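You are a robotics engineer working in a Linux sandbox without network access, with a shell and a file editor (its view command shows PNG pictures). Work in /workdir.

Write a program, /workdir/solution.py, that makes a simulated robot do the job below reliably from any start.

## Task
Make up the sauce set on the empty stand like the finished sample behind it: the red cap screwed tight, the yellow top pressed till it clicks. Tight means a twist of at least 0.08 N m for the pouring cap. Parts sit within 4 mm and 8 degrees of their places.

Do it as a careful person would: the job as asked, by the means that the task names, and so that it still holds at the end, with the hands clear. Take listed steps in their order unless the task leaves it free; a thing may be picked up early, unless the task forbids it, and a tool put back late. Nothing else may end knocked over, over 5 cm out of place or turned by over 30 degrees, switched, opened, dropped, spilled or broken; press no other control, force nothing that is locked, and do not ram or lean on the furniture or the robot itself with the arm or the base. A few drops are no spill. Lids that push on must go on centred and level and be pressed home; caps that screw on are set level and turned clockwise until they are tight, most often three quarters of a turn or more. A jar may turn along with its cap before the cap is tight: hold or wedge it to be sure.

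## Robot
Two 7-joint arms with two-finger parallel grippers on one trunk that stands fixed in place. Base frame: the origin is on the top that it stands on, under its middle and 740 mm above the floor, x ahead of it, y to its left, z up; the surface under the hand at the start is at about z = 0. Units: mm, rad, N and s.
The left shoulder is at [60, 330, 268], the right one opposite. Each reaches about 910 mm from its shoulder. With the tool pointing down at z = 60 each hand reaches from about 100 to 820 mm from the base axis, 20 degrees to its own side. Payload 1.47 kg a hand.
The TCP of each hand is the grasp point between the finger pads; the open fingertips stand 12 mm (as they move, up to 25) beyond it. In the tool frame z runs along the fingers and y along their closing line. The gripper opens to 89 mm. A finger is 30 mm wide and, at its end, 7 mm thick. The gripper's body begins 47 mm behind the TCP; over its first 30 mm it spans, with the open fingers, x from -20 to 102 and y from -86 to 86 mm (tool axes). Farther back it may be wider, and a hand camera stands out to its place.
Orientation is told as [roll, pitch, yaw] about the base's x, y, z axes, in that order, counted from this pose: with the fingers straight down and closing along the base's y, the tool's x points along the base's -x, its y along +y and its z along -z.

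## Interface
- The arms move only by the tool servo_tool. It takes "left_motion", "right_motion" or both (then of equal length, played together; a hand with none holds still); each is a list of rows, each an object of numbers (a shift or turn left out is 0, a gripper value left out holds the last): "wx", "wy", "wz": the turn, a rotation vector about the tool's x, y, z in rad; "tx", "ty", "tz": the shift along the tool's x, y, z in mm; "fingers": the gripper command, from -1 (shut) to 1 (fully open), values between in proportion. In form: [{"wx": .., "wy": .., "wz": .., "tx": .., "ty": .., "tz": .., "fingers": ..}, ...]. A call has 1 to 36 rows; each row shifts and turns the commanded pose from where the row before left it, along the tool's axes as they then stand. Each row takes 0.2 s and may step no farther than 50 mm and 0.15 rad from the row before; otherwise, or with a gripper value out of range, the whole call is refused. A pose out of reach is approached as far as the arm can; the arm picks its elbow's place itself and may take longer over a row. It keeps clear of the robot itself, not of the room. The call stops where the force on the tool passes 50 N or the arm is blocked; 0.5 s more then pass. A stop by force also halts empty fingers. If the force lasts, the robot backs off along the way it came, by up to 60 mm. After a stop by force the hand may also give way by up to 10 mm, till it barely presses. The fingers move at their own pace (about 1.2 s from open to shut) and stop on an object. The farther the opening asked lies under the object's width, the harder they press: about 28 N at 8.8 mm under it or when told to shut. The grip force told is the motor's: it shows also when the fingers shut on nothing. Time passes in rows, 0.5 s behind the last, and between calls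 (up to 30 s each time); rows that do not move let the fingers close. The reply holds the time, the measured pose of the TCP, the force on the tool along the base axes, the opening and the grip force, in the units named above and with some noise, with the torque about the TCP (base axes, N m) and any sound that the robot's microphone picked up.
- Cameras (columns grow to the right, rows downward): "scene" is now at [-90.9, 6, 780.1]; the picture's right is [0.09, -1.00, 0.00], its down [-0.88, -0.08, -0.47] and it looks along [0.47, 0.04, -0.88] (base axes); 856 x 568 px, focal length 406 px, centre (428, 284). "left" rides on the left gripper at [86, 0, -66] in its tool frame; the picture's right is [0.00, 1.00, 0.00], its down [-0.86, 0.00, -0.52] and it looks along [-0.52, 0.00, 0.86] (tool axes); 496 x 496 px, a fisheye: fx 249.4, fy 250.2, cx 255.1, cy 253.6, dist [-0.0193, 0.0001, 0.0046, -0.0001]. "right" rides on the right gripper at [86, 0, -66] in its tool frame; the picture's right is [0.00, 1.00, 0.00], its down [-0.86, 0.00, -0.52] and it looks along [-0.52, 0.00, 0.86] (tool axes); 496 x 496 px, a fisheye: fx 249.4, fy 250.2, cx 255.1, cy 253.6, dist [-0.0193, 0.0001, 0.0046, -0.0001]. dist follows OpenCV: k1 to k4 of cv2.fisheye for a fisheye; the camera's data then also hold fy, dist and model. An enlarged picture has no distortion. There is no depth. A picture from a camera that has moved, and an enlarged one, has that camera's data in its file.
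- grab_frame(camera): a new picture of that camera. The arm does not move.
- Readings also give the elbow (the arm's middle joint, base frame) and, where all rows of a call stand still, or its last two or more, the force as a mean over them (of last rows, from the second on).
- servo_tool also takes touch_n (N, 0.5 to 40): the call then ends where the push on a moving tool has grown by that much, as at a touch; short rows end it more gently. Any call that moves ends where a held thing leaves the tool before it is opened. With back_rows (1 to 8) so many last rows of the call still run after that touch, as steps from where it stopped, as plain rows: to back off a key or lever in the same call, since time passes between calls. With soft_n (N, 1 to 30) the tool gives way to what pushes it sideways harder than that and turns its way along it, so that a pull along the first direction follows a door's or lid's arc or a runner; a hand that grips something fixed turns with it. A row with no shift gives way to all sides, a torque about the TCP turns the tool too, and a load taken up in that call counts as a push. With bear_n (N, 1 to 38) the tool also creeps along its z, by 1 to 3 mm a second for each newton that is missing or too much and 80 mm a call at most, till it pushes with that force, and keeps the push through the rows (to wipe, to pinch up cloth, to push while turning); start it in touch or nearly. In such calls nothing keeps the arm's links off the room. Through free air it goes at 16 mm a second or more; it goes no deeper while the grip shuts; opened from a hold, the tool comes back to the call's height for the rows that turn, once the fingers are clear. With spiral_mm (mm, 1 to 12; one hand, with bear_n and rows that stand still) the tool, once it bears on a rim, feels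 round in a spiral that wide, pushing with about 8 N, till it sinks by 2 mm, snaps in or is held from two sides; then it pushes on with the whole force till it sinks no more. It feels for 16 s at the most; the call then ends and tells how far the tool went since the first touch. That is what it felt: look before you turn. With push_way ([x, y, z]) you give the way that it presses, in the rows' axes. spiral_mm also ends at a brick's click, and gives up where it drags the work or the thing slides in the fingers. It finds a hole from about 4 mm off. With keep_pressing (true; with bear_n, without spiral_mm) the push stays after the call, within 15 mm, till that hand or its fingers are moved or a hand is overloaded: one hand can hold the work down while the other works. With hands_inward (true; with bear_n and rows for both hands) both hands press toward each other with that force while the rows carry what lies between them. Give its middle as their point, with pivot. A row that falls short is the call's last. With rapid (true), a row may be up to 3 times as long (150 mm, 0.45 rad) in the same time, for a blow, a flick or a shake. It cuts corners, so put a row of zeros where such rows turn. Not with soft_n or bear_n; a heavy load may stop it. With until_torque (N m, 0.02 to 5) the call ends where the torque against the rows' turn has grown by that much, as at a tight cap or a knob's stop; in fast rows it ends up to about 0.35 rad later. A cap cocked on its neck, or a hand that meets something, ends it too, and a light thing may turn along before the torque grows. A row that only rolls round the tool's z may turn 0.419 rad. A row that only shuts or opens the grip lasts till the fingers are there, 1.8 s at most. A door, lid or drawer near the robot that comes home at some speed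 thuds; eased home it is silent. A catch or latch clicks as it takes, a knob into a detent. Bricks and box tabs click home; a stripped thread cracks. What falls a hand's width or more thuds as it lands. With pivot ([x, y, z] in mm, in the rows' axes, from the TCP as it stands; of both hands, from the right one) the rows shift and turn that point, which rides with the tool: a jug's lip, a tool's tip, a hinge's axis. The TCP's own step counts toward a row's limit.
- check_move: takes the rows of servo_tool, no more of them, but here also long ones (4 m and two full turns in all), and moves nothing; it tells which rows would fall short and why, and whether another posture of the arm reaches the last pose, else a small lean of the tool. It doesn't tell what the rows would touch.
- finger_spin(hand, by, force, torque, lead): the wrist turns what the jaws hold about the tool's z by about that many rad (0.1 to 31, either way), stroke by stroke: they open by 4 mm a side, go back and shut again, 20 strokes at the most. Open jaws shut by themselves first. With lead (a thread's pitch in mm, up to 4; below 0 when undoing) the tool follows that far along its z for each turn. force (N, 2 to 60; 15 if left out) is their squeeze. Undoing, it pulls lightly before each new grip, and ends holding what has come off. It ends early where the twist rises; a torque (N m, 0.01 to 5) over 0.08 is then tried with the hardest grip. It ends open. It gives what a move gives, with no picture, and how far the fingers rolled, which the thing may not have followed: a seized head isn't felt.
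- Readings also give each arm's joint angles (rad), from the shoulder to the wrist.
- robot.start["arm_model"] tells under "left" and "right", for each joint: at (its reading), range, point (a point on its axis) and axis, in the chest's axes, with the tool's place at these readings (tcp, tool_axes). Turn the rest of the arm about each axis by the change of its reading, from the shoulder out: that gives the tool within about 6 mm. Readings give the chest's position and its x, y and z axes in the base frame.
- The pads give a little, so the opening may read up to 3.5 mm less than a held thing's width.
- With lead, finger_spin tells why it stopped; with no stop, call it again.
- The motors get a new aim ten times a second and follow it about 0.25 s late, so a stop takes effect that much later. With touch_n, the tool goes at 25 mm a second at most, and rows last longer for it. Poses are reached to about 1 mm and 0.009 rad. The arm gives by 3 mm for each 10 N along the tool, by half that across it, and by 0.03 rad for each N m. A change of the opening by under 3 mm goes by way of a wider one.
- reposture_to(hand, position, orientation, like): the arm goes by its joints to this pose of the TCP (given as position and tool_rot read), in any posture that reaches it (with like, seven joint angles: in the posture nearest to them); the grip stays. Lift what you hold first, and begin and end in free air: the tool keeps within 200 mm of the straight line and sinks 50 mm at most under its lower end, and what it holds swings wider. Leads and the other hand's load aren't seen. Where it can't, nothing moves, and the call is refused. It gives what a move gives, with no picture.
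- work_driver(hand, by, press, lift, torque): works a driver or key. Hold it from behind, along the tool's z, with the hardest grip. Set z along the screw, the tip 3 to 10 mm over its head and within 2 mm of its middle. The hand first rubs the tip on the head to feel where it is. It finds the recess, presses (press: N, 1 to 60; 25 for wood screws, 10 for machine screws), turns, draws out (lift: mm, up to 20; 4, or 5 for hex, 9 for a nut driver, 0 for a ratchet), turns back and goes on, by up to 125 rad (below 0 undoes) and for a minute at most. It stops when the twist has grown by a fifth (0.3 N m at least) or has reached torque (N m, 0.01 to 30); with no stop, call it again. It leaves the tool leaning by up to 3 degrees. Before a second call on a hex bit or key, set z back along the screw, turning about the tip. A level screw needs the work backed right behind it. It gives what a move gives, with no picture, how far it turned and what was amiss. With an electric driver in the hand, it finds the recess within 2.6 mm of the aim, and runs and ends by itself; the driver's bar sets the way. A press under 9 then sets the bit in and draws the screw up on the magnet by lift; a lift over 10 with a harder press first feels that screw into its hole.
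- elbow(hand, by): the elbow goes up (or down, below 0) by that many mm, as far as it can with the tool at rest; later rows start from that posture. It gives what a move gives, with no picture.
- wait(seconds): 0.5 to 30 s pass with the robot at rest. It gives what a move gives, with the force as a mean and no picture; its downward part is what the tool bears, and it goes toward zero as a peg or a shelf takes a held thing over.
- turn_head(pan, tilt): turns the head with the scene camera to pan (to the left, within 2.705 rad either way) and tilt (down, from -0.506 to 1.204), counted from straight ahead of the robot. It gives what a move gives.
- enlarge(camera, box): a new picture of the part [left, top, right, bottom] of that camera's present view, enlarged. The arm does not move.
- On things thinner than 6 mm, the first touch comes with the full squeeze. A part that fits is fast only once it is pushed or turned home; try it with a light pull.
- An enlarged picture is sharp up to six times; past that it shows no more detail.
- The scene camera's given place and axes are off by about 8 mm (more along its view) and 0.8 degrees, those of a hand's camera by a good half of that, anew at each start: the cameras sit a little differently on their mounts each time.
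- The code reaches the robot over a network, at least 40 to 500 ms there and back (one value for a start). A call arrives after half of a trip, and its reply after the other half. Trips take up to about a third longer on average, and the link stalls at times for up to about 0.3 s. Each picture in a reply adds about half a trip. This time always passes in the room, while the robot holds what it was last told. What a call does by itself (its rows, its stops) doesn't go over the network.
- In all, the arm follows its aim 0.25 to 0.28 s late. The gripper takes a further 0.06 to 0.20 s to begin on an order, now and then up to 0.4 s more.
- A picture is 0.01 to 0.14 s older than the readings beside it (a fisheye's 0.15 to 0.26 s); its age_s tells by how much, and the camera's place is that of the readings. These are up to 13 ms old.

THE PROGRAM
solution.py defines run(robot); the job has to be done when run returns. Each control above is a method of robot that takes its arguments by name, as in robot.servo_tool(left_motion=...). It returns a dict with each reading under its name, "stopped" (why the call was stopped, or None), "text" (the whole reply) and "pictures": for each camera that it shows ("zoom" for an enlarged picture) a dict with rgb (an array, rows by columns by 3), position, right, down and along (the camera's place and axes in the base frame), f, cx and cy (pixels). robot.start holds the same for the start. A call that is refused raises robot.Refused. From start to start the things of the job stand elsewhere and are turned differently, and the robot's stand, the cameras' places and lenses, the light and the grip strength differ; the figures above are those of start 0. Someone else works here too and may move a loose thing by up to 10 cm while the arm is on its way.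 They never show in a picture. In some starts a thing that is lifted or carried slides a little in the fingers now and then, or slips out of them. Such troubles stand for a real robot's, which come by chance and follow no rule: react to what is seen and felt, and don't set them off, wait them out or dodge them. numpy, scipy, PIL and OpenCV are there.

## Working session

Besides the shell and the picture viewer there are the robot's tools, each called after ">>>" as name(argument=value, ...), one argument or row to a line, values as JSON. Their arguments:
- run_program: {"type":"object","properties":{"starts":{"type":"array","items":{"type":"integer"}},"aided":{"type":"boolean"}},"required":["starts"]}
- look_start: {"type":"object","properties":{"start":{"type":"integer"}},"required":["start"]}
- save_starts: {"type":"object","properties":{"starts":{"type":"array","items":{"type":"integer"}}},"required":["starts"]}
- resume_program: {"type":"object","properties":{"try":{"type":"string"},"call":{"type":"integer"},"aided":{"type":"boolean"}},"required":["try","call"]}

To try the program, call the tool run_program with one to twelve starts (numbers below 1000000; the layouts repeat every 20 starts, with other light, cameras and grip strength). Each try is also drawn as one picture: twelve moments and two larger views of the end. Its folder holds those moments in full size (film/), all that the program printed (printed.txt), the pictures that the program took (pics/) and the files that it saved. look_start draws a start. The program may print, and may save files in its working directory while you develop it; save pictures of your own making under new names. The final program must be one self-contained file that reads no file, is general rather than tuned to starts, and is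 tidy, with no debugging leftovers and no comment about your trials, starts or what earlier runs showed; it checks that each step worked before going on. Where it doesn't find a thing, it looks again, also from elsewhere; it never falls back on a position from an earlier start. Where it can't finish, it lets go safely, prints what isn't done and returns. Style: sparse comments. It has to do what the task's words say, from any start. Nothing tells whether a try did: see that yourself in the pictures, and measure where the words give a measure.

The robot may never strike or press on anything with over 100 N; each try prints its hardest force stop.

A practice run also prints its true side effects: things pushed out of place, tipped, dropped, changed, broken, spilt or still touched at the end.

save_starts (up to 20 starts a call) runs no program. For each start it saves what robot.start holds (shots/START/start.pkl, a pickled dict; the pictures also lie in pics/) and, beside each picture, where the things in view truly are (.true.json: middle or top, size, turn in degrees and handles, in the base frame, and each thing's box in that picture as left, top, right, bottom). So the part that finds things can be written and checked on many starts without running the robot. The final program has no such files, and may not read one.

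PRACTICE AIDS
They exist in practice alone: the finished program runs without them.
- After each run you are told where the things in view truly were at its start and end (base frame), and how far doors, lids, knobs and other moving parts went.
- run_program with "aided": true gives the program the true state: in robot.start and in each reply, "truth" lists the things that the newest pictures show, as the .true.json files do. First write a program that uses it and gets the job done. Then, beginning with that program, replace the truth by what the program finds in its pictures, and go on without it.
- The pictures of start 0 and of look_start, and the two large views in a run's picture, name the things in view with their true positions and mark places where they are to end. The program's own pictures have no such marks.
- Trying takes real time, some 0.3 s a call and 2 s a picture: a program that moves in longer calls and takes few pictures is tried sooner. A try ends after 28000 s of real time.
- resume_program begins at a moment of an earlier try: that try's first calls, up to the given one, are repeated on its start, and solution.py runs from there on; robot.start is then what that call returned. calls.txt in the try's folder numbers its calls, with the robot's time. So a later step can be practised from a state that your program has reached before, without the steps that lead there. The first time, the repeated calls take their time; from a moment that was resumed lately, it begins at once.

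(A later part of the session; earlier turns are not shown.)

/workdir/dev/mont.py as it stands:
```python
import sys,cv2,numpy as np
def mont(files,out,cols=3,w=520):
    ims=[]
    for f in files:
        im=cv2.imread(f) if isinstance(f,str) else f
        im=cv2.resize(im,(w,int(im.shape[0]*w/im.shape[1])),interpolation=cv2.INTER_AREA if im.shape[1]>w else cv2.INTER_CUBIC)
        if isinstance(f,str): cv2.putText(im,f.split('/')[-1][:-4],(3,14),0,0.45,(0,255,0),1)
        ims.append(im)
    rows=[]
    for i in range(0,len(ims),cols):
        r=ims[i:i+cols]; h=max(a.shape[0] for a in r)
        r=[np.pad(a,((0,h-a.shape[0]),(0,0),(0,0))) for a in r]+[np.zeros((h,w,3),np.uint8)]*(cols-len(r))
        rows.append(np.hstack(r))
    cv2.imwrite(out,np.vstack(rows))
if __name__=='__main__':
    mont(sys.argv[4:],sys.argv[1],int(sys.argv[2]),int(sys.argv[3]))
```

```bash
cd /workdir && ls -la . src dev runs && cat src/a_geometry.py
```

```text
.:
total 92
drwxr-xr-x  8 agent agent  4096 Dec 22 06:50 .
drwxr-xr-x 22 root  root   4096 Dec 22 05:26 ..
drwxr-xr-x  2 agent agent  4096 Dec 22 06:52 dev
-rw-r--r--  1 agent agent 21724 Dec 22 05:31 layouts.txt
drwxr-xr-x  2 agent agent  4096 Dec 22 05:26 pics
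drwxr-xr-x 16 agent agent  4096 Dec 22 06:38 runs
drwxr-xr-x 22 agent agent  4096 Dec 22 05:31 shots
-rw-r--r--  1 agent agent 36653 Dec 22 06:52 solution.py
drwxr-xr-x  2 agent agent  4096 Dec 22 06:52 src
drwxr-xr-x  3 agent agent  4096 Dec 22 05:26 start0

dev:
total 8664
drwxr-xr-x 2 agent agent    4096 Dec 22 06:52 .
drwxr-xr-x 8 agent agent    4096 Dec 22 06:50 ..
-rw-r--r-- 1 agent agent 2413296 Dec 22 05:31 all0.png
-rw-r--r-- 1 agent agent 2499648 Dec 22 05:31 all1.png
-rw-r--r-- 1 agent agent    1554 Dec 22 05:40 c1.py
-rw-r--r-- 1 agent agent    1844 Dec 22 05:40 c2.py
-rw-r--r-- 1 agent agent    1651 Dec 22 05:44 c3.py
-rw-r--r-- 1 agent agent     293 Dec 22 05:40 cal0.pkl
-rw-r--r-- 1 agent agent    1921 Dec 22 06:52 d1.py
-rw-r--r-- 1 agent agent    1319 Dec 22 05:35 e1.py
-rw-r--r-- 1 agent agent    1351 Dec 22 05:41 e2.py
-rw-r--r-- 1 agent agent    1921 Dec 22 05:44 e3.py
-rw-r--r-- 1 agent agent    1092 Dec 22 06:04 e3lib.py
-rw-r--r-- 1 agent agent     934 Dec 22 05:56 e4.py
-rw-r--r-- 1 agent agent    1878 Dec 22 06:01 e5.py
-rw-r--r-- 1 agent agent    2220 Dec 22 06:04 e6.py
-rw-r--r-- 1 agent agent    2383 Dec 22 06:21 e7.py
-rw-r--r-- 1 agent agent    2677 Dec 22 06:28 e8.py
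-rw-r--r-- 1 agent agent    2481 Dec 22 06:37 e9.py
-rw-r--r-- 1 agent agent    3400 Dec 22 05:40 fit0.py
-rw-r--r-- 1 agent agent     293 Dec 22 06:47 fix0.pkl
-rw-r--r-- 1 agent agent     457 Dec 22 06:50 fix1.pkl
-rw-r--r-- 1 agent agent    1407 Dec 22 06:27 g1.py
-rw-r--r-- 1 agent agent    1765 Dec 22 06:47 g2.py
-rw-r--r-- 1 agent agent     948 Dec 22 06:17 kin.py
-rw-r--r-- 1 agent agent    4000 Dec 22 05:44 lib0.py
-rw-r--r-- 1 agent agent 1944482 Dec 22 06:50 m.png
-rw-r--r-- 1 agent agent 1883380 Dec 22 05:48 m2.png
-rw-r--r-- 1 agent agent     765 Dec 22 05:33 mont.py
-rw-r--r-- 1 agent agent    1305 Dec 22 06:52 rec.py
-rw-r--r-- 1 agent agent    1485 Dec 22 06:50 t1.py
-rw-r--r-- 1 agent agent     777 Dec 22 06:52 t2.py
-rw-r--r-- 1 agent agent    1283 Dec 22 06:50 util.py
-rw-r--r-- 1 agent agent     463 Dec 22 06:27 v1.py

runs:
total 64
drwxr-xr-x 16 agent agent 4096 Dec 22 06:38 .
drwxr-xr-x  8 agent agent 4096 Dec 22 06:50 ..
drwxr-xr-x  3 agent agent 4096 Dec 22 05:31 002_start1
drwxr-xr-x  4 agent agent 4096 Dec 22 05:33 003_start0
drwxr-xr-x  4 agent agent 4096 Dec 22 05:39 004_start0
drwxr-xr-x  4 agent agent 4096 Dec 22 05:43 005_start0
drwxr-xr-x  4 agent agent 4096 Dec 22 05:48 006_start0
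drwxr-xr-x  4 agent agent 4096 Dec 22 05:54 007_start0
drwxr-xr-x  4 agent agent 4096 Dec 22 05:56 008_start0
drwxr-xr-x  4 agent agent 4096 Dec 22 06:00 009_start0
drwxr-xr-x  4 agent agent 4096 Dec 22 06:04 010_start0
drwxr-xr-x  4 agent agent 4096 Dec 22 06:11 011_start0
drwxr-xr-x  4 agent agent 4096 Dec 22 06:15 012_start5
drwxr-xr-x  4 agent agent 4096 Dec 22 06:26 013_start5
drwxr-xr-x  4 agent agent 4096 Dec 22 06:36 014_start0
drwxr-xr-x  4 agent agent 4096 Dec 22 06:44 015_start4

src:
total 44
drwxr-xr-x 2 agent agent  4096 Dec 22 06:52 .
drwxr-xr-x 8 agent agent  4096 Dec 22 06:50 ..
-rw-r--r-- 1 agent agent 10538 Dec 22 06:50 a_geometry.py
-rw-r--r-- 1 agent agent 12041 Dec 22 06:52 b_vision.py
-rw-r--r-- 1 agent agent 10838 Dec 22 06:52 c_robot.py
"""Make up the sauce set on the empty stand like the finished sample behind it.

Poses are 4 x 4 matrices in the base frame; a thing's origin is the middle of its foot.
"""
from functools import lru_cache

import cv2
import numpy as np
from numpy.linalg import inv, norm
from scipy.optimize import least_squares

rad = np.radians


class Trouble(Exception):
    """A step did not work."""


# ---------------------------------------------------------------- geometry

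def frame(position=(0, 0, 0), turn=(0, 0, 0)):
    pose = np.eye(4)
    pose[:3, :3] = cv2.Rodrigues(np.array(turn, float))[0]
    pose[:3, 3] = position
    return pose


def upright(position, yaw=0.0):
    return frame(position, (0, 0, yaw))


def raised(pose, height):
    return frame((0, 0, height)) @ pose


def apply(pose, points):
    return points @ pose[:3, :3].T + pose[:3, 3]


def turn_of(pose):
    m = pose[:3, :3]
    axis = np.array([m[2, 1] - m[1, 2], m[0, 2] - m[2, 0], m[1, 0] - m[0, 1]]) / 2
    return axis * np.arctan2(norm(axis), (np.trace(m) - 1) / 2) / max(norm(axis), 1e-12)


def yaw_of(pose):
    return np.arctan2(-pose[0, 1], pose[1, 1])


def lean_of(pose):
    return np.arccos(np.clip(pose[2, 2], -1, 1))


def apart(a, b):
    return norm(a[:2, 3] - b[:2, 3])


def wrap(angle, period=2 * np.pi):
    return (angle + period / 2) % period - period / 2


def unit(v):
    return v / np.maximum(norm(v, axis=-1, keepdims=True), 1e-9)


def grid(*axes):
    return np.stack(np.meshgrid(*axes, indexing='ij'), -1).reshape(-1, len(axes))


def span(half, step):
    n = int(round(half / step))
    return np.arange(-n, n + 1) * step


def line(a, b, step=2.0):
    """Points and tangents, side by side in one array like all curves."""
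    a, b = np.array(a, float), np.array(b, float)
    n = max(1, int(norm(b - a) / step))
    return np.hstack([a + np.outer((np.arange(n) + 0.5) / n, b - a), np.tile(unit(b - a), (n, 1))])


def ring(radius, centre, count=None):
    count = count or max(12, int(3 * radius))
    a = np.arange(count) * 2 * np.pi / count
    c, s, o = np.cos(a), np.sin(a), np.zeros(count)
    return np.hstack([np.array(centre) + radius * np.stack([c, s, o], 1), np.stack([-s, c, o], 1)])


def loop(corners, step=2.0):
    return np.vstack([line(a, b, step) for a, b in zip(corners, np.roll(corners, -1, 0))])


def rectangle(x0, x1, y0, y1):
    return np.array([(x0, y0), (x1, y0), (x1, y1), (x0, y1)], float)


def level(polygon, z):
    return np.column_stack([polygon, np.full(len(polygon), float(z))])


class Prism:
    """A convex, anticlockwise polygon drawn out from z0 to z1."""

    def __init__(self, polygon, z0, z1, pose=np.eye(4), step=4.0):
        low, high = apply(pose, level(polygon, z0)), apply(pose, level(polygon, z1))
        axis = pose[:3, 2]
        self.normals = np.vstack([unit(np.cross(np.roll(low, -1, 0) - low, axis)), axis, -axis])
        self.offsets = (self.normals * np.vstack([low, high[0], low[0]])).sum(1)
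        self.edges = np.vstack([loop(low, step), loop(high, step)] + [line(a, b, step) for a, b in zip(low, high)])
        self.points = np.vstack([low, high, self.edges[:, :3]])

    def distance(self, points):
        return (points @ self.normals.T - self.offsets).max(-1)

    def outline(self, eye):
        return self.edges


def box(x0, x1, y0, y1, z0, z1, **options):
    return Prism(rectangle(x0, x1, y0, y1), z0, z1, **options)


class Round:
    """A solid of revolution: (radius, z, colour of the face that follows), from the foot up."""

    def __init__(self, *nodes):
        self.nodes = np.array([(0, nodes[0][1])] + [n[:2] for n in nodes] + [(0, nodes[-1][1])], float)
        self.colours = [None] + [n[2] for n in nodes]
        self.steps = np.diff(self.nodes, axis=0)
        self.normals = unit(self.steps[:, ::-1] * [1, -1])
        self.points = np.vstack([ring(r, (0, 0, z), 16)[:, :3] for r, z in self.nodes[1:-1]])

    def distance(self, points):
        rel = np.stack([norm(points[..., :2], axis=-1), points[..., 2]], -1)[..., None, :] - self.nodes[:-1]
        along = np.clip((rel * self.steps).sum(-1) / (self.steps ** 2).sum(-1), 0, 1)
        gap = norm(rel - along[..., None] * self.steps, axis=-1).min(-1)
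        beside = (rel[..., 1] >= 0) != (rel[..., 1] >= self.steps[:, 1])
        crossings = beside & ((rel * self.normals).sum(-1) * self.steps[:, 1] < 0)
        return np.where(crossings.sum(-1) % 2, -gap, gap)

    def face_normals(self, face, circle):
        return np.column_stack([circle[:, [4, 3]] * [1, -1] * self.normals[face, 0],
                                np.full(len(circle), self.normals[face, 1])])

    def outline(self, eye):
        curves = []
        for i in range(1, len(self.nodes) - 1):
            (r, z), (r1, z1), (out, up) = self.nodes[i], self.nodes[i + 1], self.normals[i]
            circle = ring(r, (0, 0, z))
            before, after = ((self.face_normals(f, circle) * (eye - circle[:, :3])).sum(1) > 0 for f in (i - 1, i))
            curves.append(circle[before | after if self.colours[i - 1] != self.colours[i] else before != after])
            cosine = (r - up / out * (eye[2] - z)) / max(norm(eye[:2]), 1) if out > 0.1 else 1
            if abs(cosine) < 1:
                for a in np.arctan2(eye[1], eye[0]) + np.arccos(cosine) * np.array([1, -1]):
                    way = np.array([np.cos(a), np.sin(a)])
                    curves.append(line((*r * way, z), (*r1 * way, z1)))
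        return np.vstack(curves)

    def patches(self):
        for i, colour in enumerate(self.colours):
            if colour in COLOURS:
                for share in (0.3, 0.7) if norm(self.steps[i]) > 8 else (0.5,):
                    r, z = self.nodes[i] + share * self.steps[i]
                    circle = ring(r, (0, 0, z), 10)
                    yield colour, np.hstack([circle[:, :3], self.face_normals(i, circle)])


class Shape:
    """Solids with their visible edges, further curves, solids without clear edges, and coloured patches."""

    def __init__(self, *solids, curves=(), blurred=(), patches=None, border=None):
        self.solids, self.curves, self.blurred = solids, list(curves), tuple(blurred)
        self.points = np.vstack([s.points for s in solids + self.blurred])
        self.radius, self.height = norm(self.points[:, :2], axis=1).max(), self.points[:, 2].max()
        self.round = isinstance(solids[0], Round)
        self.patches, self.border = patches or {}, border
        if self.round:
            for colour, patch in solids[0].patches():
                self.patches[colour] = np.vstack([self.patches.get(colour, patch[:0]), patch])
            self.border = ring(self.radius + 7 + self.height / 6, (0, 0, self.height / 2), 16)[:, :3]

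    def distance(self, points):
        return np.min([s.distance(points) for s in self.solids + self.blurred], 0)

    def outline(self, eye):
        return np.vstack([s.outline(eye) for s in self.solids] + self.curves)


def distances(points, bodies, within=40.0):
    """Signed distance from each point to the nearest (shape, pose); more than `within` counts as that."""
    result = np.full(points.shape[:-1], float(within))
    for shape, pose in bodies:
        local = apply(inv(pose), points)
        near = ((local > shape.points.min(0) - within) & (local < shape.points.max(0) + within)).all(-1)
        if near.any():
            result[near] = np.minimum(result[near], shape.distance(local[near]))
    return result


def clearance(bodies, obstacles):
    return distances(np.vstack([apply(pose, shape.points) for shape, pose in bodies]), obstacles).min()


def facing_up(polygon, z):
    return np.hstack([level(polygon, z), np.tile([0, 0, 1], (len(polygon), 1))])


# ---------------------------------------------------------------- the things

# Mean and spread of (log brightness, log red/green, log blue/green) against the table's colour.
COLOURS = {
    'red': ((-0.8, 1.3, 0.5), (0.4, 0.4, 0.25)),
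    'yellow': ((-0.1, 0.0, -0.6), (0.3, 0.12, 0.25)),
    'green': ((-0.8, -0.6, 0.0), (0.4, 0.25, 0.25)),
    'chili': ((-0.4, 0.5, 0.2), (0.3, 0.2, 0.15)),
    'blue': ((-0.5, -0.5, 0.7), (0.4, 0.25, 0.25)),
    'slate': ((-0.7, -0.3, 0.45), (0.4, 0.15, 0.25)),
    'mustard': ((-0.5, 0.0, -0.3), (0.4, 0.12, 0.25)),
    'white': ((0.2, -0.12, 0.25), (0.3, 0.1, 0.15)),
    'sauce': ((-1.1, 0.0, 0.35), (0.4, 0.2, 0.25)),
    'ochre': ((-0.6, 0.05, -0.25), (0.3, 0.12, 0.15)),
    'picks': ((-0.6, -0.05, 0.05), (0.3, 0.1, 0.15)),
    'walnut': ((-1.0, 0.1, 0.35), (0.4, 0.15, 0.2)),
}

SHAPES = {
    'bottle': Shape(Round((24, 0, 'foot'), (24, 30, 'band'), (24, 42, 'stripes'), (24, 53, 'stripes'),
                          (24, 57, 'white'), (21, 69, 'white'), (17, 73.5, 'white'), (13.7, 74.5, 'neck'),
                          (13.7, 87, 'neck'), (10.7, 87, 'sauce'))),
    'cap': Shape(Round((17.2, 0, 'red'), (17.2, 16, 'red'), (15.5, 18, 'red'), (7, 19.5, 'red'),
                       (2.8, 34, 'red'))),
    'tin': Shape(Round((18, 0, 'green'), (18, 50, 'green'), (15.5, 52, 'neck'), (15.5, 61, 'neck'),
                       (14, 61, 'chili'))),
    'top': Shape(Round((18.5, 0, 'yellow'), (18.5, 12.5, 'yellow'), (17, 14, 'yellow'))),
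    'pot': Shape(Round((20, 0, 'slate'), (20, 46, 'blue'), (16.7, 46, 'inside'), (16.7, 36, 'mustard'))),
    'lid': Shape(Round((20.5, 7, 'blue'), (20.5, 9, 'blue'), (6, 13, 'blue'), (7.3, 22.5, 'blue'),
                       (5.5, 27, 'blue')), blurred=[Round((15, 0, None), (15, 7, None))]),
    'picks': Shape(Round((14, 0, 'ochre'), (14, 48, 'rim')), blurred=[Round((10, 48, None), (10, 64, None))],
                   patches={'picks': facing_up(ring(4, (0, 0, 0), 6)[:, :2], 60)}),
    'sign': Shape(Prism(np.array([(-23, 0), (23, 0), (23, 104), (0, 116), (-23, 104)], float), -3, 3,
                        frame(turn=(np.pi / 2, 0, 0)), 2.0)),
    'holder': Shape(box(-35, 35, -30, 30, 0, 8), box(-35, 35, -14, -4, 8, 24), box(-35, 35, 4, 14, 8, 24),
                    patches={'walnut': facing_up(grid(span(26, 13), span(22, 11)), 10)},
                    border=loop(level(rectangle(-48, 48, -43, 43), 8), 20)[:, :3]),
    'stand': Shape(box(-128, 128, -50, 50, 0, 30, step=5.0),
                   curves=[ring(r, (x, -16, 30)) for x, r in ((-92, 25), (-24, 19), (40, 21), (100, 15))]
                   + [loop(level(rectangle(-24, 24, 30, 38), 30))],
                   patches={'walnut': facing_up(grid(span(116, 29), span(38, 19)), 26)},
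                   border=loop(level(rectangle(-148, 148, -70, 70), 15), 30)[:, :3]),
}
```

```bash
cd /workdir && cat src/b_vision.py
```

```text
# ---------------------------------------------------------------- vision

class Camera:
    """The camera of a picture; `fix` is the correction of its mount."""

    def __init__(self, picture, fix=np.eye(4)):
        self.picture, self.fisheye = picture, picture.get('model') == 'fisheye'
        self.size = np.array(picture['rgb'].shape[1::-1])
        u, _, vt = np.linalg.svd(np.column_stack([picture[k] for k in ('right', 'down', 'along')]))
        self.given = frame(picture['position'])
        self.given[:3, :3] = u @ vt
        self.mount(fix)

    def mount(self, fix):
        pose = self.given @ fix
        self.eye, self.inward = pose[:3, 3], inv(pose)

    def project(self, points):
        lens, local = self.picture, apply(self.inward, points)
        if self.fisheye:
            off = np.maximum(norm(local[..., :2], axis=-1), 1e-9)
            angle = np.arctan2(off, local[..., 2])
            scale = angle * np.polyval([*lens['dist'][::-1], 1], angle ** 2) / off
        else:
            scale = 1 / np.maximum(local[..., 2], 1)
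        focal = np.array([lens['f'], lens.get('fy', lens['f'])])
        return local[..., :2] * scale[..., None] * focal + [lens['cx'] - 0.5, lens['cy'] - 0.5]

    def shows(self, pixels):
        inside = ((pixels > 3) & (pixels < self.size - 4)).all(-1)
        if self.fisheye:
            inside &= norm(pixels - [self.picture['cx'], self.picture['cy']], axis=-1) < 1.02 * self.picture['f']
        return inside

    def scale(self, pose):
        """Pixels for a millimetre at that place."""
        return self.picture['f'] / norm(pose[:3, 3] - self.eye)

    def box(self, points):
        """The part of the picture that holds the points, in the picture's proportions."""
        pixels = self.project(points)
        low, high = pixels.min(0), pixels.max(0)
        half = np.clip(((high - low) / self.size).max(), 0.1, 1) * self.size / 2
        middle = np.clip((low + high) / 2, half, self.size - half)
        return [int(round(v)) for v in np.r_[middle - half, middle + half]]


class View(Camera):
    """A picture to measure in; `blockers` are parts of the robot that may be in the way."""

    def __init__(self, picture, fix=np.eye(4), blockers=()):
        super().__init__(picture, fix)
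        self.blockers, self.cache = list(blockers), {}
        self.rgb = picture['rgb'].astype(np.float32)
        self.lab = cv2.GaussianBlur(cv2.cvtColor(self.rgb / 255, cv2.COLOR_RGB2Lab), (0, 0), 0.7)

    @staticmethod
    def sample(image, pixels):
        flat = pixels.reshape(-1, 2).astype(np.float32)
        padded = np.pad(flat, ((0, -len(flat) % 512), (0, 0))).reshape(-1, 512, 2)
        values = cv2.remap(image, padded, None, cv2.INTER_LINEAR, borderMode=cv2.BORDER_REPLICATE)
        return values.reshape(-1, *image.shape[2:])[:len(flat)].reshape(pixels.shape[:-1] + image.shape[2:])

    def tones(self):
        """Log brightness and two log colour ratios of each pixel, against the table's."""
        if 'tones' not in self.cache:
            r, g, b = cv2.split(np.log(cv2.GaussianBlur(self.rgb, (0, 0), 0.7) + 10))
            tones = cv2.merge([(r + g + b) / 3, r - g, b - g])
            pixels = self.project(level(grid(np.arange(100, 520, 12), span(460, 12)), 0))
            table = self.sample(tones, pixels[self.shows(pixels)])
            wooden = table[:, 2] < np.percentile(table[:, 2], 60)
            self.cache['tones'] = tones - np.median(table[wooden], 0)
        return self.cache['tones']

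    def likeness(self, colour):
        if colour not in self.cache:
            mean, spread = np.array(COLOURS[colour], np.float32)
            self.cache[colour] = 1 / (1 + (((self.tones() - mean) / spread) ** 2).sum(-1) ** 2 / 25)
        return self.cache[colour]

    def grain(self, blur):
        """The direction of the edges near each pixel as a doubled angle, of length 1 at a clear edge."""
        blur = round(max(1.0, blur) * 2) / 2
        if blur not in self.cache:
            fine = max(0.6, blur / 2.5)
            smooth = cv2.GaussianBlur(self.lab, (0, 0), fine)
            gx, gy = (cv2.Sobel(smooth, cv2.CV_32F, *d, scale=fine / 8) for d in ((1, 0), (0, 1)))
            xx, yy, xy = (cv2.GaussianBlur(p.sum(-1), (0, 0), blur * 0.7) for p in (gx * gx, gy * gy, gx * gy))
            self.cache[blur] = cv2.merge([xx - yy, 2 * xy]) / (xx + yy + 0.6)[..., None]
        return self.cache[blur]

    def visible(self, shape, pose, others=()):
        """The edges of a thing that this camera can see, in the thing's frame."""
        curve = shape.outline(apply(inv(pose), self.eye))
        points = apply(pose, curve[:, :3])
        steps = np.cumsum(np.minimum(0.8 * 1.25 ** np.arange(48), 5.0))
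        rays = points[:, None] + unit(self.eye - points)[:, None] * steps[:, None]
        free = distances(rays, [(shape, pose)], 1).min(1) > -0.15
        ahead = steps < norm(self.eye - points, axis=1)[:, None] - 25
        free &= ((distances(rays, self.blockers, 2) > 1) & (distances(rays, others, 1) > -0.5) | ~ahead).all(1)
        return curve[free & self.shows(self.project(points))]

    def across(self, pose, curve):
        """Pixels of a curve and its normals in the picture."""
        pixels = self.project(apply(pose, curve[:, :3]))
        tangent = unit(self.project(apply(pose, curve[:, :3] + 0.1 * curve[:, 3:])) - pixels)
        return pixels, tangent[:, ::-1] * [-1, 1]

    def edges(self, pose, curve, reach):
        """For each point of a curve the edge found across it within `reach` mm: pixel, normal, weight."""
        pixels, normals = self.across(pose, curve)
        reach = max(1.5, reach * self.scale(pose))
        offsets = np.arange(-int(reach) - 3, int(reach) + 4)
        probes = pixels[:, None] + offsets[:, None] * normals[:, None]
        side = normals[:, None, ::-1] * [1, -1]
        profile = np.mean([self.sample(self.lab, probes + s * side) for s in (-1.2, 0, 1.2)], 0)
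        slope = norm(profile[:, 2:] - profile[:, :-2], axis=2) / 2
        left, mid, right = slope[:, :-2], slope[:, 1:-1], slope[:, 2:]
        places = offsets[2:-2] + 0.5 * (left - right) / np.minimum(left - 2 * mid + right, -1e-6)
        merit = np.sqrt(mid) * ((mid >= left) & (mid > right)) * np.exp(-np.minimum(places / reach, 9) ** 2)
        best = np.arange(len(curve)), merit.argmax(1)
        weight = (merit[best] > 0) * np.clip((mid[best] - 0.4) / 1.5, 0, 1)
        return pixels + np.clip(places[best], -reach - 2, reach + 2)[:, None] * normals, normals, weight

    def agreement(self, pose, curve, blur, shifts=np.zeros((1, 3))):
        """How well the picture's edges run along a curve, for each shift of it."""
        if len(curve) < 12:
            return np.zeros(len(shifts))
        _, n = self.across(pose, curve)
        doubled = np.column_stack([n[:, 0] ** 2 - n[:, 1] ** 2, 2 * n[:, 0] * n[:, 1]])
        pixels = self.project(apply(pose, curve[:, :3]) + shifts[:, None])
        return (self.sample(self.grain(blur * self.scale(pose)), pixels) * doubled).sum(-1).mean(-1)

    def colouring(self, shape, pose, shifts=np.zeros((1, 3))):
        """How well the colours suit a thing, for each shift of it."""
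        sight = unit(self.eye - pose[:3, 3] - shifts)
        border = self.project(apply(pose, shape.border) + shifts[:, None])
        scores = []
        for colour, patch in shape.patches.items():
            pixels = self.project(apply(pose, patch[:, :3]) + shifts[:, None])
            facing = np.maximum(sight @ (patch[:, 3:] @ pose[:3, :3].T).T, 0) + 1e-3
            within = (self.sample(self.likeness(colour), pixels) * self.shows(pixels) * facing).sum(1) / facing.sum(1)
            scores.append(within * (1 - self.sample(self.likeness(colour), border).mean(1)))
        return np.prod(np.array(scores) + 0.02, 0) ** (1 / len(scores))


def snap(view, shape, pose, reach, spins=(0,), others=(), step=2.0):
    """The best fit to the edges on a grid of level shifts and turns around a pose."""
    shifts = level(grid(span(reach, step), span(reach, step)), 0)
    best = -1, pose
    for spin in spins:
        turned = pose @ upright((0, 0, 0), spin)
        scores = view.agreement(turned, view.visible(shape, turned, others), step * 0.7, shifts)
        if scores.max() > best[0]:
            best = scores.max(), frame(shifts[scores.argmax()]) @ turned
    return best[1]


def misfits(view, pose, curve, found):
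    pixels, normals, weight = found
    error = ((view.project(apply(pose, curve[:, :3])) - pixels) * normals).sum(1)
    return weight * error / max(0.5, 0.15 * view.scale(pose))


def refine(view, shape, pose, slack, others=(), basis=None, reaches=(3, 1.5, 0.8)):
    """Fit a pose to the edges. `slack` is how far it may shift and turn along the axes of `basis`."""
    slack = np.array(slack, float)
    free = slack > 0
    basis = frame(pose[:3, 3]) if basis is None else basis
    start = inv(basis) @ pose

    def moved(x):
        twist = np.zeros(6)
        twist[free] = x * slack[free]
        return basis @ frame(twist[:3], twist[3:]) @ start

    x = np.zeros(free.sum())
    for reach in reaches:
        curve = view.visible(shape, moved(x), others)
        if len(curve) < 12:
            return pose, 0.0
        found = view.edges(moved(x), curve, reach)
        x = least_squares(lambda x: np.r_[misfits(view, moved(x), curve, found), np.tile(x / 2, 16)],
                          x, loss='cauchy', f_scale=max(1.0, reach), xtol=1e-3).x
    return moved(x), view.agreement(moved(x), curve, 0.4)[0]


def fit_standing(view, shape, pose, reach=12, others=()):
    spins = (0,) if shape.round else span(0.1, 2.5 / shape.radius)
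    pose = snap(view, shape, pose, reach, spins, others)
    return refine(view, shape, pose, (9, 9, 0, 0, 0, 0 if shape.round else 0.1), others)


def candidates(view, shape, places, count=4, others=()):
    """Likely poses of a thing standing on the table at one of `places`, best first, as (merit, pose)."""
    places = places[view.shows(view.project(places))]
    if not len(places):
        return []
    yaws = np.zeros(1) if shape.round else np.arange(0, np.pi, rad(10))
    scores = np.array([view.colouring(shape, upright((0, 0, 0), yaw), places) for yaw in yaws])
    found = []
    for _ in range(count):
        k, i = np.unravel_index(scores.argmax(), scores.shape)
        if scores[k, i] < 0.12:
            break
        scores[:, norm(places - places[i], axis=1) < shape.radius] = 0
        fits = [fit_standing(view, shape, upright(places[i], yaws[k] + flip), 14, others)
                for flip in ((0, np.pi) if shape.curves else (0,))]
        pose, support = max(fits, key=lambda fit: fit[1])
        found.append((max(support, 0) * np.sqrt(view.colouring(shape, pose)[0]), pose))
    return sorted(found, key=lambda item: -item[0])


def fit_mount(views, shape, pose):
    """Solve for a camera's mount and the pose of a thing that it saw from several places."""
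    def place(x):
        for view in views:
            view.mount(frame(x[:3], x[3:6] / 300))
        return frame((x[6], x[7], 0)) @ pose @ upright((0, 0, 0), x[8] / 100)

    def residuals(x, sights):
        now = place(x)
        return np.concatenate([misfits(view, now, *sight) for view, sight in zip(views, sights)] + [x[:6] / 3])

    x = np.zeros(9)
    guesses = [fit_standing(view, shape, pose, 24)[0] for view in views]
    guesses = [refine(view, shape, guess, (9, 9, 9, 0, 0, 0.1))[0] for view, guess in zip(views, guesses)]
    for softness in (8, 3, 1.5, 1):
        curves = [view.visible(shape, guess) for view, guess in zip(views, guesses)]
        sights = [(curve, view.edges(guess, curve, softness ** 0.5)) for view, guess, curve in zip(views, guesses, curves)]
        x = least_squares(residuals, x, loss='cauchy', f_scale=softness, xtol=1e-4, args=(sights,)).x
        guesses = [place(x)] * len(views)
    support = min(view.agreement(guesses[0], curve, 0.4)[0] for view, curve in zip(views, curves))
    return frame(x[:3], x[3:6] / 300), guesses[0], support
```

```bash
cd /workdir && cat src/c_robot.py; cat dev/util.py dev/rec.py dev/d1.py
```

```text
# ---------------------------------------------------------------- the robot

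DOWN = frame(turn=(0, np.pi, 0))
HIGH = 250


def tool(position, heading, tilt=0.0):
    """A tool pose: the hand camera lies towards `heading`; `tilt` swings the fingertips that way."""
    return upright(position, heading + np.pi) @ frame(turn=(0, tilt, 0)) @ DOWN


def heading_of(pose):
    return wrap(yaw_of(pose) + np.pi)


def tip_length(opening):
    """How far the fingertips stand beyond the TCP; they swing on 55 mm links."""
    return np.sqrt(55 ** 2 - (opening / 2 - 9) ** 2) - 30


def fingertips_at(point, heading, tilt, opening):
    return tool(point, heading, tilt) @ frame((0, 0, -tip_length(opening)))


@lru_cache
def gripper(opening):
    """The hand as boxes in the tool frame."""
    y, z = opening / 2, tip_length(opening)
    finger = [(15, y, y + 7.5, z - 40, z), (8, y + 5, y + 12, z - 50, z - 5), (14, y, y + 21, z - 54, z - 38),
              (8, y + 15, y + 35, z - 70, z - 48), (8, 45, min(y + 49, 87), z - 100, z - 58)]
    camera = frame((90, 0, -82), (0, -0.543, 0))
    return Shape(*[box(-x, x, *sorted((side * y0, side * y1)), z0, z1, step=9.0)
                   for x, y0, y1, z0, z1 in finger for side in (1, -1)],
                 box(-25, 32, -52, 52, -90, -47, step=12.0), box(-38, 38, -53, 53, -180, -90, step=15.0),
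                 box(-57, -30, -22, 22, -122, -80, step=12.0), box(-50, 50, -50, 50, -300, -180, step=20.0),
                 box(-14, 14, -15, 15, -14, 14, pose=camera, step=9.0),
                 box(-70, -14, -7, 7, -12, 4, pose=camera, step=12.0))


MAST = Shape(Round((52, 0, None), (52, 42, None), (40, 42, None), (40, 90, None), (22, 90, None), (22, 800, None)),
             box(-90, 70, -25, 25, 85, 104))
PEDESTAL = Shape(Round((64, 0, None), (64, 15, None), (52, 15, None), (52, 150, None), (64, 150, None),
                       (64, 420, None)))


class Rig:
    """The link to the robot and its newest readings."""

    def __init__(self, robot):
        self.robot, self.now = robot, robot.start

    def call(self, control, **arguments):
        try:
            reply = getattr(self.robot, control)(**arguments)
        except self.robot.Refused as refusal:
            raise Trouble(f'{control} was refused: {refusal}') from None
        if 'left_position' in reply:
            self.now = reply
        return reply


class Arm:
    def __init__(self, rig, side):
        self.rig, self.side, self.outward = rig, side, 1 if side == 'left' else -1
        start = rig.robot.start
        model, chest = start['arm_model'][side], np.array(start['chest position'])
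        self.zero, self.limits = np.array(model['at']), np.array(model['range'])
        self.pivots, self.axes = np.array(model['point']) + chest, unit(np.array(model['axis']))
        self.home = frame(np.array(model['tcp']) + chest)
        self.home[:3, :3] = np.array(model['tool_axes']).T
        self.base = self.pivots[0] * [1, 1, 0]
        self.lens, self.lens_held = Camera(start['pictures'][side]), self.pose
        self.fix, self.parked = np.eye(4), False

    def reading(self, name):
        return np.array(self.rig.now[f'{self.side}_{name}'], float)

    @property
    def pose(self):
        roll, pitch, yaw = self.reading('tool_rot')
        return upright(self.reading('position'), yaw) @ frame(turn=(0, pitch, 0)) @ frame(turn=(roll, 0, 0)) @ DOWN

    @property
    def opening(self):
        return float(self.reading('opening'))

    def hand(self):
        return gripper(round(self.opening)), self.pose

    def bearing(self, pose):
        return np.arctan2(pose[1, 3] - self.base[1], pose[0, 3] - self.base[0])

    def forward(self, joints):
        chain, pivots, axes = np.eye(4), [], []
        for pivot, axis, angle in zip(self.pivots, self.axes, joints - self.zero):
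            pivots.append(apply(chain, pivot))
            axes.append(chain[:3, :3] @ axis)
            step = frame(turn=axis * angle)
            step[:3, 3] = pivot - step[:3, :3] @ pivot
            chain = chain @ step
        return chain @ self.home, np.array(pivots), np.array(axes)

    def posture(self, pose):
        """Joint angles for a pose with the elbow up and the wrist unflipped, or None."""
        bearing, sign = self.bearing(pose @ frame((0, 0, -245))), np.sign(self.axes[0, 2])
        plain = np.array([sign * bearing, -0.3, 0, 2.2, 0, 1.2, -sign * wrap(heading_of(pose) - bearing)])
        joints, ease = plain.copy(), np.array([1, 1, 0.4, 1, 0.5, 1, 1])
        for _ in range(40):
            now, pivots, axes = self.forward(joints)
            error = np.r_[(pose[:3, 3] - now[:3, 3]) / 300, turn_of(pose @ inv(now))]
            if abs(error).max() < 2e-3:
                return joints
            jacobian = np.vstack([np.cross(axes, now[:3, 3] - pivots).T / 300, axes.T]) * ease
            step = ease * (jacobian.T @ np.linalg.solve(jacobian @ jacobian.T + 2e-3 * np.eye(6), error))
            joints += step * min(1, 0.4 / abs(step).max())
        return None

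    def strain(self, pose):
        """How awkward a pose is for the arm; infinite if it is out of reach."""
        joints = self.posture(pose)
        if joints is None:
            return np.inf
        margins = np.minimum(joints - self.limits[:, 0], self.limits[:, 1] - joints) * [1, 3, 1, 4, 1, 1, 1]
        pivots = self.forward(joints)[1]
        from_base = norm(pivots[4, :2] - self.base[:2])
        from_mast = norm(line(pivots[3], pivots[4], 20)[:, :2], axis=1).min()
        if margins.min() < 0.25 or from_base < 70 or from_mast < 65:
            return np.inf
        return (3 * max(0, 0.9 - margins.min()) + max(0, 130 - from_base) / 12 + max(0, 110 - from_mast) / 15
                + 0.5 * abs(joints[[2, 4]]).sum())

    def jump(self, pose):
        """Go by the joints to a pose in free air; this also undoes any drift of the elbow."""
        joints = self.posture(pose)
        if joints is None:
            raise Trouble('a pose is out of reach')
        m = pose @ DOWN
        angles = [np.arctan2(m[2, 1], m[2, 2]), -np.arcsin(m[2, 0]), np.arctan2(m[1, 0], m[0, 0])]
        self.parked = False
        reply = self.rig.call('reposture_to', hand=self.side, position=pose[:3, 3].tolist(),
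                              orientation=[float(a) for a in angles], like=joints.tolist())
        if reply['stopped'] or norm(self.pose[:3, 3] - pose[:3, 3]) > 15:
            raise Trouble(f'the {self.side} arm did not arrive: {reply["stopped"]}')

    def park(self):
        if not self.parked:
            self.rise()
            way = self.outward * 0.9
            self.jump(tool(self.base + [380 * np.cos(way), 380 * np.sin(way), 290], way))
            self.parked = True

    def rows(self, poses):
        steps = [inv(a) @ b for a, b in zip([self.pose] + poses, poses)]
        keys = 'tx', 'ty', 'tz', 'wx', 'wy', 'wz'
        return [dict(zip(keys, np.r_[step[:3, 3], turn_of(step)].tolist())) for step in steps]

    def servo(self, rows, **options):
        """Play rows. Only a call that is told to feel for something may stop early."""
        self.parked = False
        for i in range(0, len(rows), 36):
            reply = self.rig.call('servo_tool', **{f'{self.side}_motion': rows[i:i + 36]}, **options)
            if any('out of reach' in key for key in reply):
                raise Trouble(f'the {self.side} arm fell short')
            if reply['stopped']:
                if not options:
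                    raise Trouble(reply['stopped'])
                break
        return reply

    def can_follow(self, poses):
        reply = self.rig.call('check_move', **{f'{self.side}_motion': self.rows(poses)})
        return not any('fall short' in key for key in reply)

    def path(self, target, around=False):
        """Poses from here to the target by a share from 0 to 1: straight, or around the arm's base."""
        start = self.pose
        if around:
            bearings = [self.bearing(pose) for pose in (start, target)]
            headings = [b + wrap(heading_of(pose) - b) for b, pose in zip(bearings, (start, target))]
            reaches = [norm(pose[:2, 3] - self.base[:2]) for pose in (start, target)]
        else:
            headings = heading_of(start) + np.array([0, wrap(heading_of(target) - heading_of(start))])
        leans = [upright((0, 0, 0), -h) @ frame(-pose[:3, 3]) @ pose for h, pose in zip(headings, (start, target))]
        swing = turn_of(inv(leans[0]) @ leans[1])

        def at(share):
            mix = [1 - share, share]
            position = np.dot(mix, [start[:3, 3], target[:3, 3]])
            if around:
                bearing = np.dot(mix, bearings)
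                position[:2] = self.base[:2] + np.dot(mix, reaches) * np.array([np.cos(bearing), np.sin(bearing)])
            return upright(position, np.dot(mix, headings)) @ leans[0] @ frame(turn=swing * share)
        return at

    def move(self, target, around=False, step=36, **options):
        at = self.path(target, around)
        pieces = [inv(at(s)) @ at(s + 0.1) for s in np.arange(10) / 10]
        count = int(10 * max(max(norm(m[:3, 3]) / step, norm(turn_of(m)) / 0.135) for m in pieces)) + 1
        weights = [1] * count if options or count == 1 else [0.4] + [1] * count + [0.5, 0.15]
        rows = self.rows([at(s) for s in np.cumsum(weights) / sum(weights)])
        return self.servo(rows if options else rows + [{}], **options)

    def feel(self, target, force=4.0, step=5):
        """Move until a touch; tells whether there was one."""
        return bool(self.move(target, step=step, touch_n=force)['stopped'])

    def settle(self, target, point=np.zeros(3), within=0.45):
        """Move until a point that rides with the tool is where the target puts it."""
        for _ in range(6):
            if norm((apply(target, point) - apply(self.pose, point)) * [1, 1, 0.4]) < within:
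                break
            self.move(target)

    def rise(self, height=HIGH):
        if self.pose[2, 3] < height - 20:
            self.move(raised(self.pose, height - self.pose[2, 3]))

    def fingers(self, opening):
        self.servo([{'fingers': float(np.clip(opening / 44.5 - 1, -1, 1))}])

    def look(self, centre=None, radius=None):
        """A picture of the hand's camera, enlarged if a ball to look at is given."""
        if centre is None:
            picture = self.rig.call('grab_frame', camera=self.side)['pictures'][self.side]
        else:
            self.lens.mount(inv(self.lens.given) @ self.pose @ inv(self.lens_held) @ self.lens.given @ self.fix)
            ball = centre + radius * np.vstack([self.lens.inward[:2, :3], -self.lens.inward[:2, :3]])
            picture = self.rig.call('enlarge', camera=self.side, box=self.lens.box(ball))['pictures']['zoom']
        return View(picture, self.fix, [self.hand()])
import sys,pickle,glob,json,time; sys.path.insert(0,'/workdir/dev')
from mont import mont
for f in sorted(glob.glob('/workdir/src/*.py')): exec(compile(open(f).read(),f,'exec'))
np.set_printoptions(precision=2,suppress=True,linewidth=200)
TN={'bottle':'sauce bottle','cap':'pouring cap','tin':'spice tin','top':'shaker top','pot':'mustard pot','lid':'mustard pot lid','picks':'toothpick pot','sign':'table number sign','holder':'sign holder','stand':'sauce stand'}
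NT={v:k for k,v in TN.items()}
def tpose(t): return upright((*t['centre'][:2],t['foot_top_z'][0]),rad(t['yaw']))
def draw(v,items,size=400,crop=True):
    px=np.vstack([v.project(apply(p,s.points)) for s,p,*_ in items]); c=(px.min(0)+px.max(0))/2; h=(px.max(0)-px.min(0)).max()*0.62
    if not crop: c=np.array(v.rgb.shape[1::-1])/2; h=c.max()
    k=size/2/h; M=np.array([[k,0,size/2-k*c[0]],[0,k,size/2-k*c[1]]]); im=cv2.warpAffine(v.picture['rgb'][:,:,::-1],M,(size,size),flags=cv2.INTER_CUBIC)
    for s,p,*o in items:
        cu=v.visible(s,p,*o)
        for q in (v.project(apply(p,cu[:,:3]))-c)*k+size/2: cv2.circle(im,(int(q[0]*16),int(q[1]*16)),14,(0,255,0),-1,cv2.LINE_AA,4)
    return im
def label(im,t,y=14): cv2.putText(im,t,(3,y),0,.45,(0,0,0),3); cv2.putText(im,t,(3,y),0,.45,(255,255,255),1); return im


import pickle
class Rec:
    """dev only: logs pictures and truth"""
    def __init__(s,robot):
        s.r=robot; s.start=robot.start; s.Refused=robot.Refused; s.shots=[]; s.T={}; s.tag=''; s.now=robot.start; s.upd(robot.start); s.extra={}
    def upd(s,r):
        if 'left_position' in r: s.now=r
        for t in r.get('truth',[]): s.T[t['name']]=t
    def __getattr__(s,name):
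        def f(**kw):
            r=getattr(s.r,name)(**kw); s.upd(r)
            if name in('grab_frame','enlarge'):
                pic=r['pictures']['zoom' if name=='enlarge' else kw['camera']]
                s.shots.append(dict(pic,hand=kw['camera'],tag=s.tag,box=kw.get('box'),truth=dict(s.T),fresh=[t['name'] for t in r.get('truth',[])],now={k:v for k,v in s.now.items() if k not in('pictures','text','truth','arm_model')},**s.extra))
            return r
        return f
    def save(s):
        out=[dict(p,rgb=cv2.imencode('.png',p['rgb'])[1]) for p in s.shots]; pickle.dump(out,open('shots.pkl','wb'))
TN={'bottle':'sauce bottle','cap':'pouring cap','tin':'spice tin','top':'shaker top','pot':'mustard pot','lid':'mustard pot lid','picks':'toothpick pot','sign':'table number sign','holder':'sign holder','stand':'sauce stand'}
def tpose(t): return upright((*t['centre'][:2],t['foot_top_z'][0]),rad(t['yaw']))
def run(robot):
    robot=Rec(robot); rig=Rig(robot); arms=[Arm(rig,s) for s in ('left','right')]
    for a in arms: a.park()
    rig.call('turn_head',pan=0,tilt=1.1); robot.tag='scene'
    cam=Camera(rig.call('grab_frame',camera='scene')['pictures']['scene'])
    for y in (-240,240): rig.call('enlarge',camera='scene',box=cam.box(grid([40,660],[y-280,y+280],[0,110])))
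    st=tpose(robot.T['sauce stand'])
    for a in arms:
        robot.tag='cal'; b=a.bearing(st)
        for i,(dx,dy,z,h) in enumerate(((0,0,280,0),(10,70,175,1.9),(-20,-60,175,0.2),(30,0,215,-1.9))):
            p=tool(st[:3,3]+[dx,dy,z],b+h)
            if i==0: a.jump(p); a.servo([{}])
            else: a.move(p,True)
            a.look()
            if FULL: a.look(st[:3,3]+[0,0,20],135)
        a.rise(); robot.tag='sweep'
        for x,y,h in ((200,90,0.3),(300,360,0.5)):
            a.jump(tool((x,y*a.outward,290),h*a.outward)); a.servo([{}]); a.look()
        if FULL:
          for n,t in TN.items():
            if n in('stand','holder') or t not in robot.T: continue
            p=tpose(robot.T[t]); H=SHAPES[n].height
            if p[1,3]*a.outward<0: continue
            robot.tag=n; b=a.bearing(p); c=p[:3,3]+[0,0,H/2]
            if n=='sign': c[2]=60
            first=True
            for h,back,z,tilt in ((0,-60,190,0),(1.9,0,165,0),(1.0,70,165,0.3),(-0.5,150,165,0.5),(-1.9,30,165,0.)):
                h+=b; tp=tool(p[:3,3]*[1,1,0]+[back*np.cos(h),back*np.sin(h),z],h,-tilt)
                if not np.isfinite(a.strain(tp)): continue
                try:
                    if first: a.rise(); a.jump(raised(tp,HIGH-z)); first=False
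                    if not a.can_follow([a.path(tp,True)(s) for s in (.25,.5,.75,1)]): continue
                    a.move(tp,True)
                except Trouble as e: print(e); continue
                a.look(c,max(32,0.62*H))
        a.park()
    print(rig.now['time']); robot.save()
```

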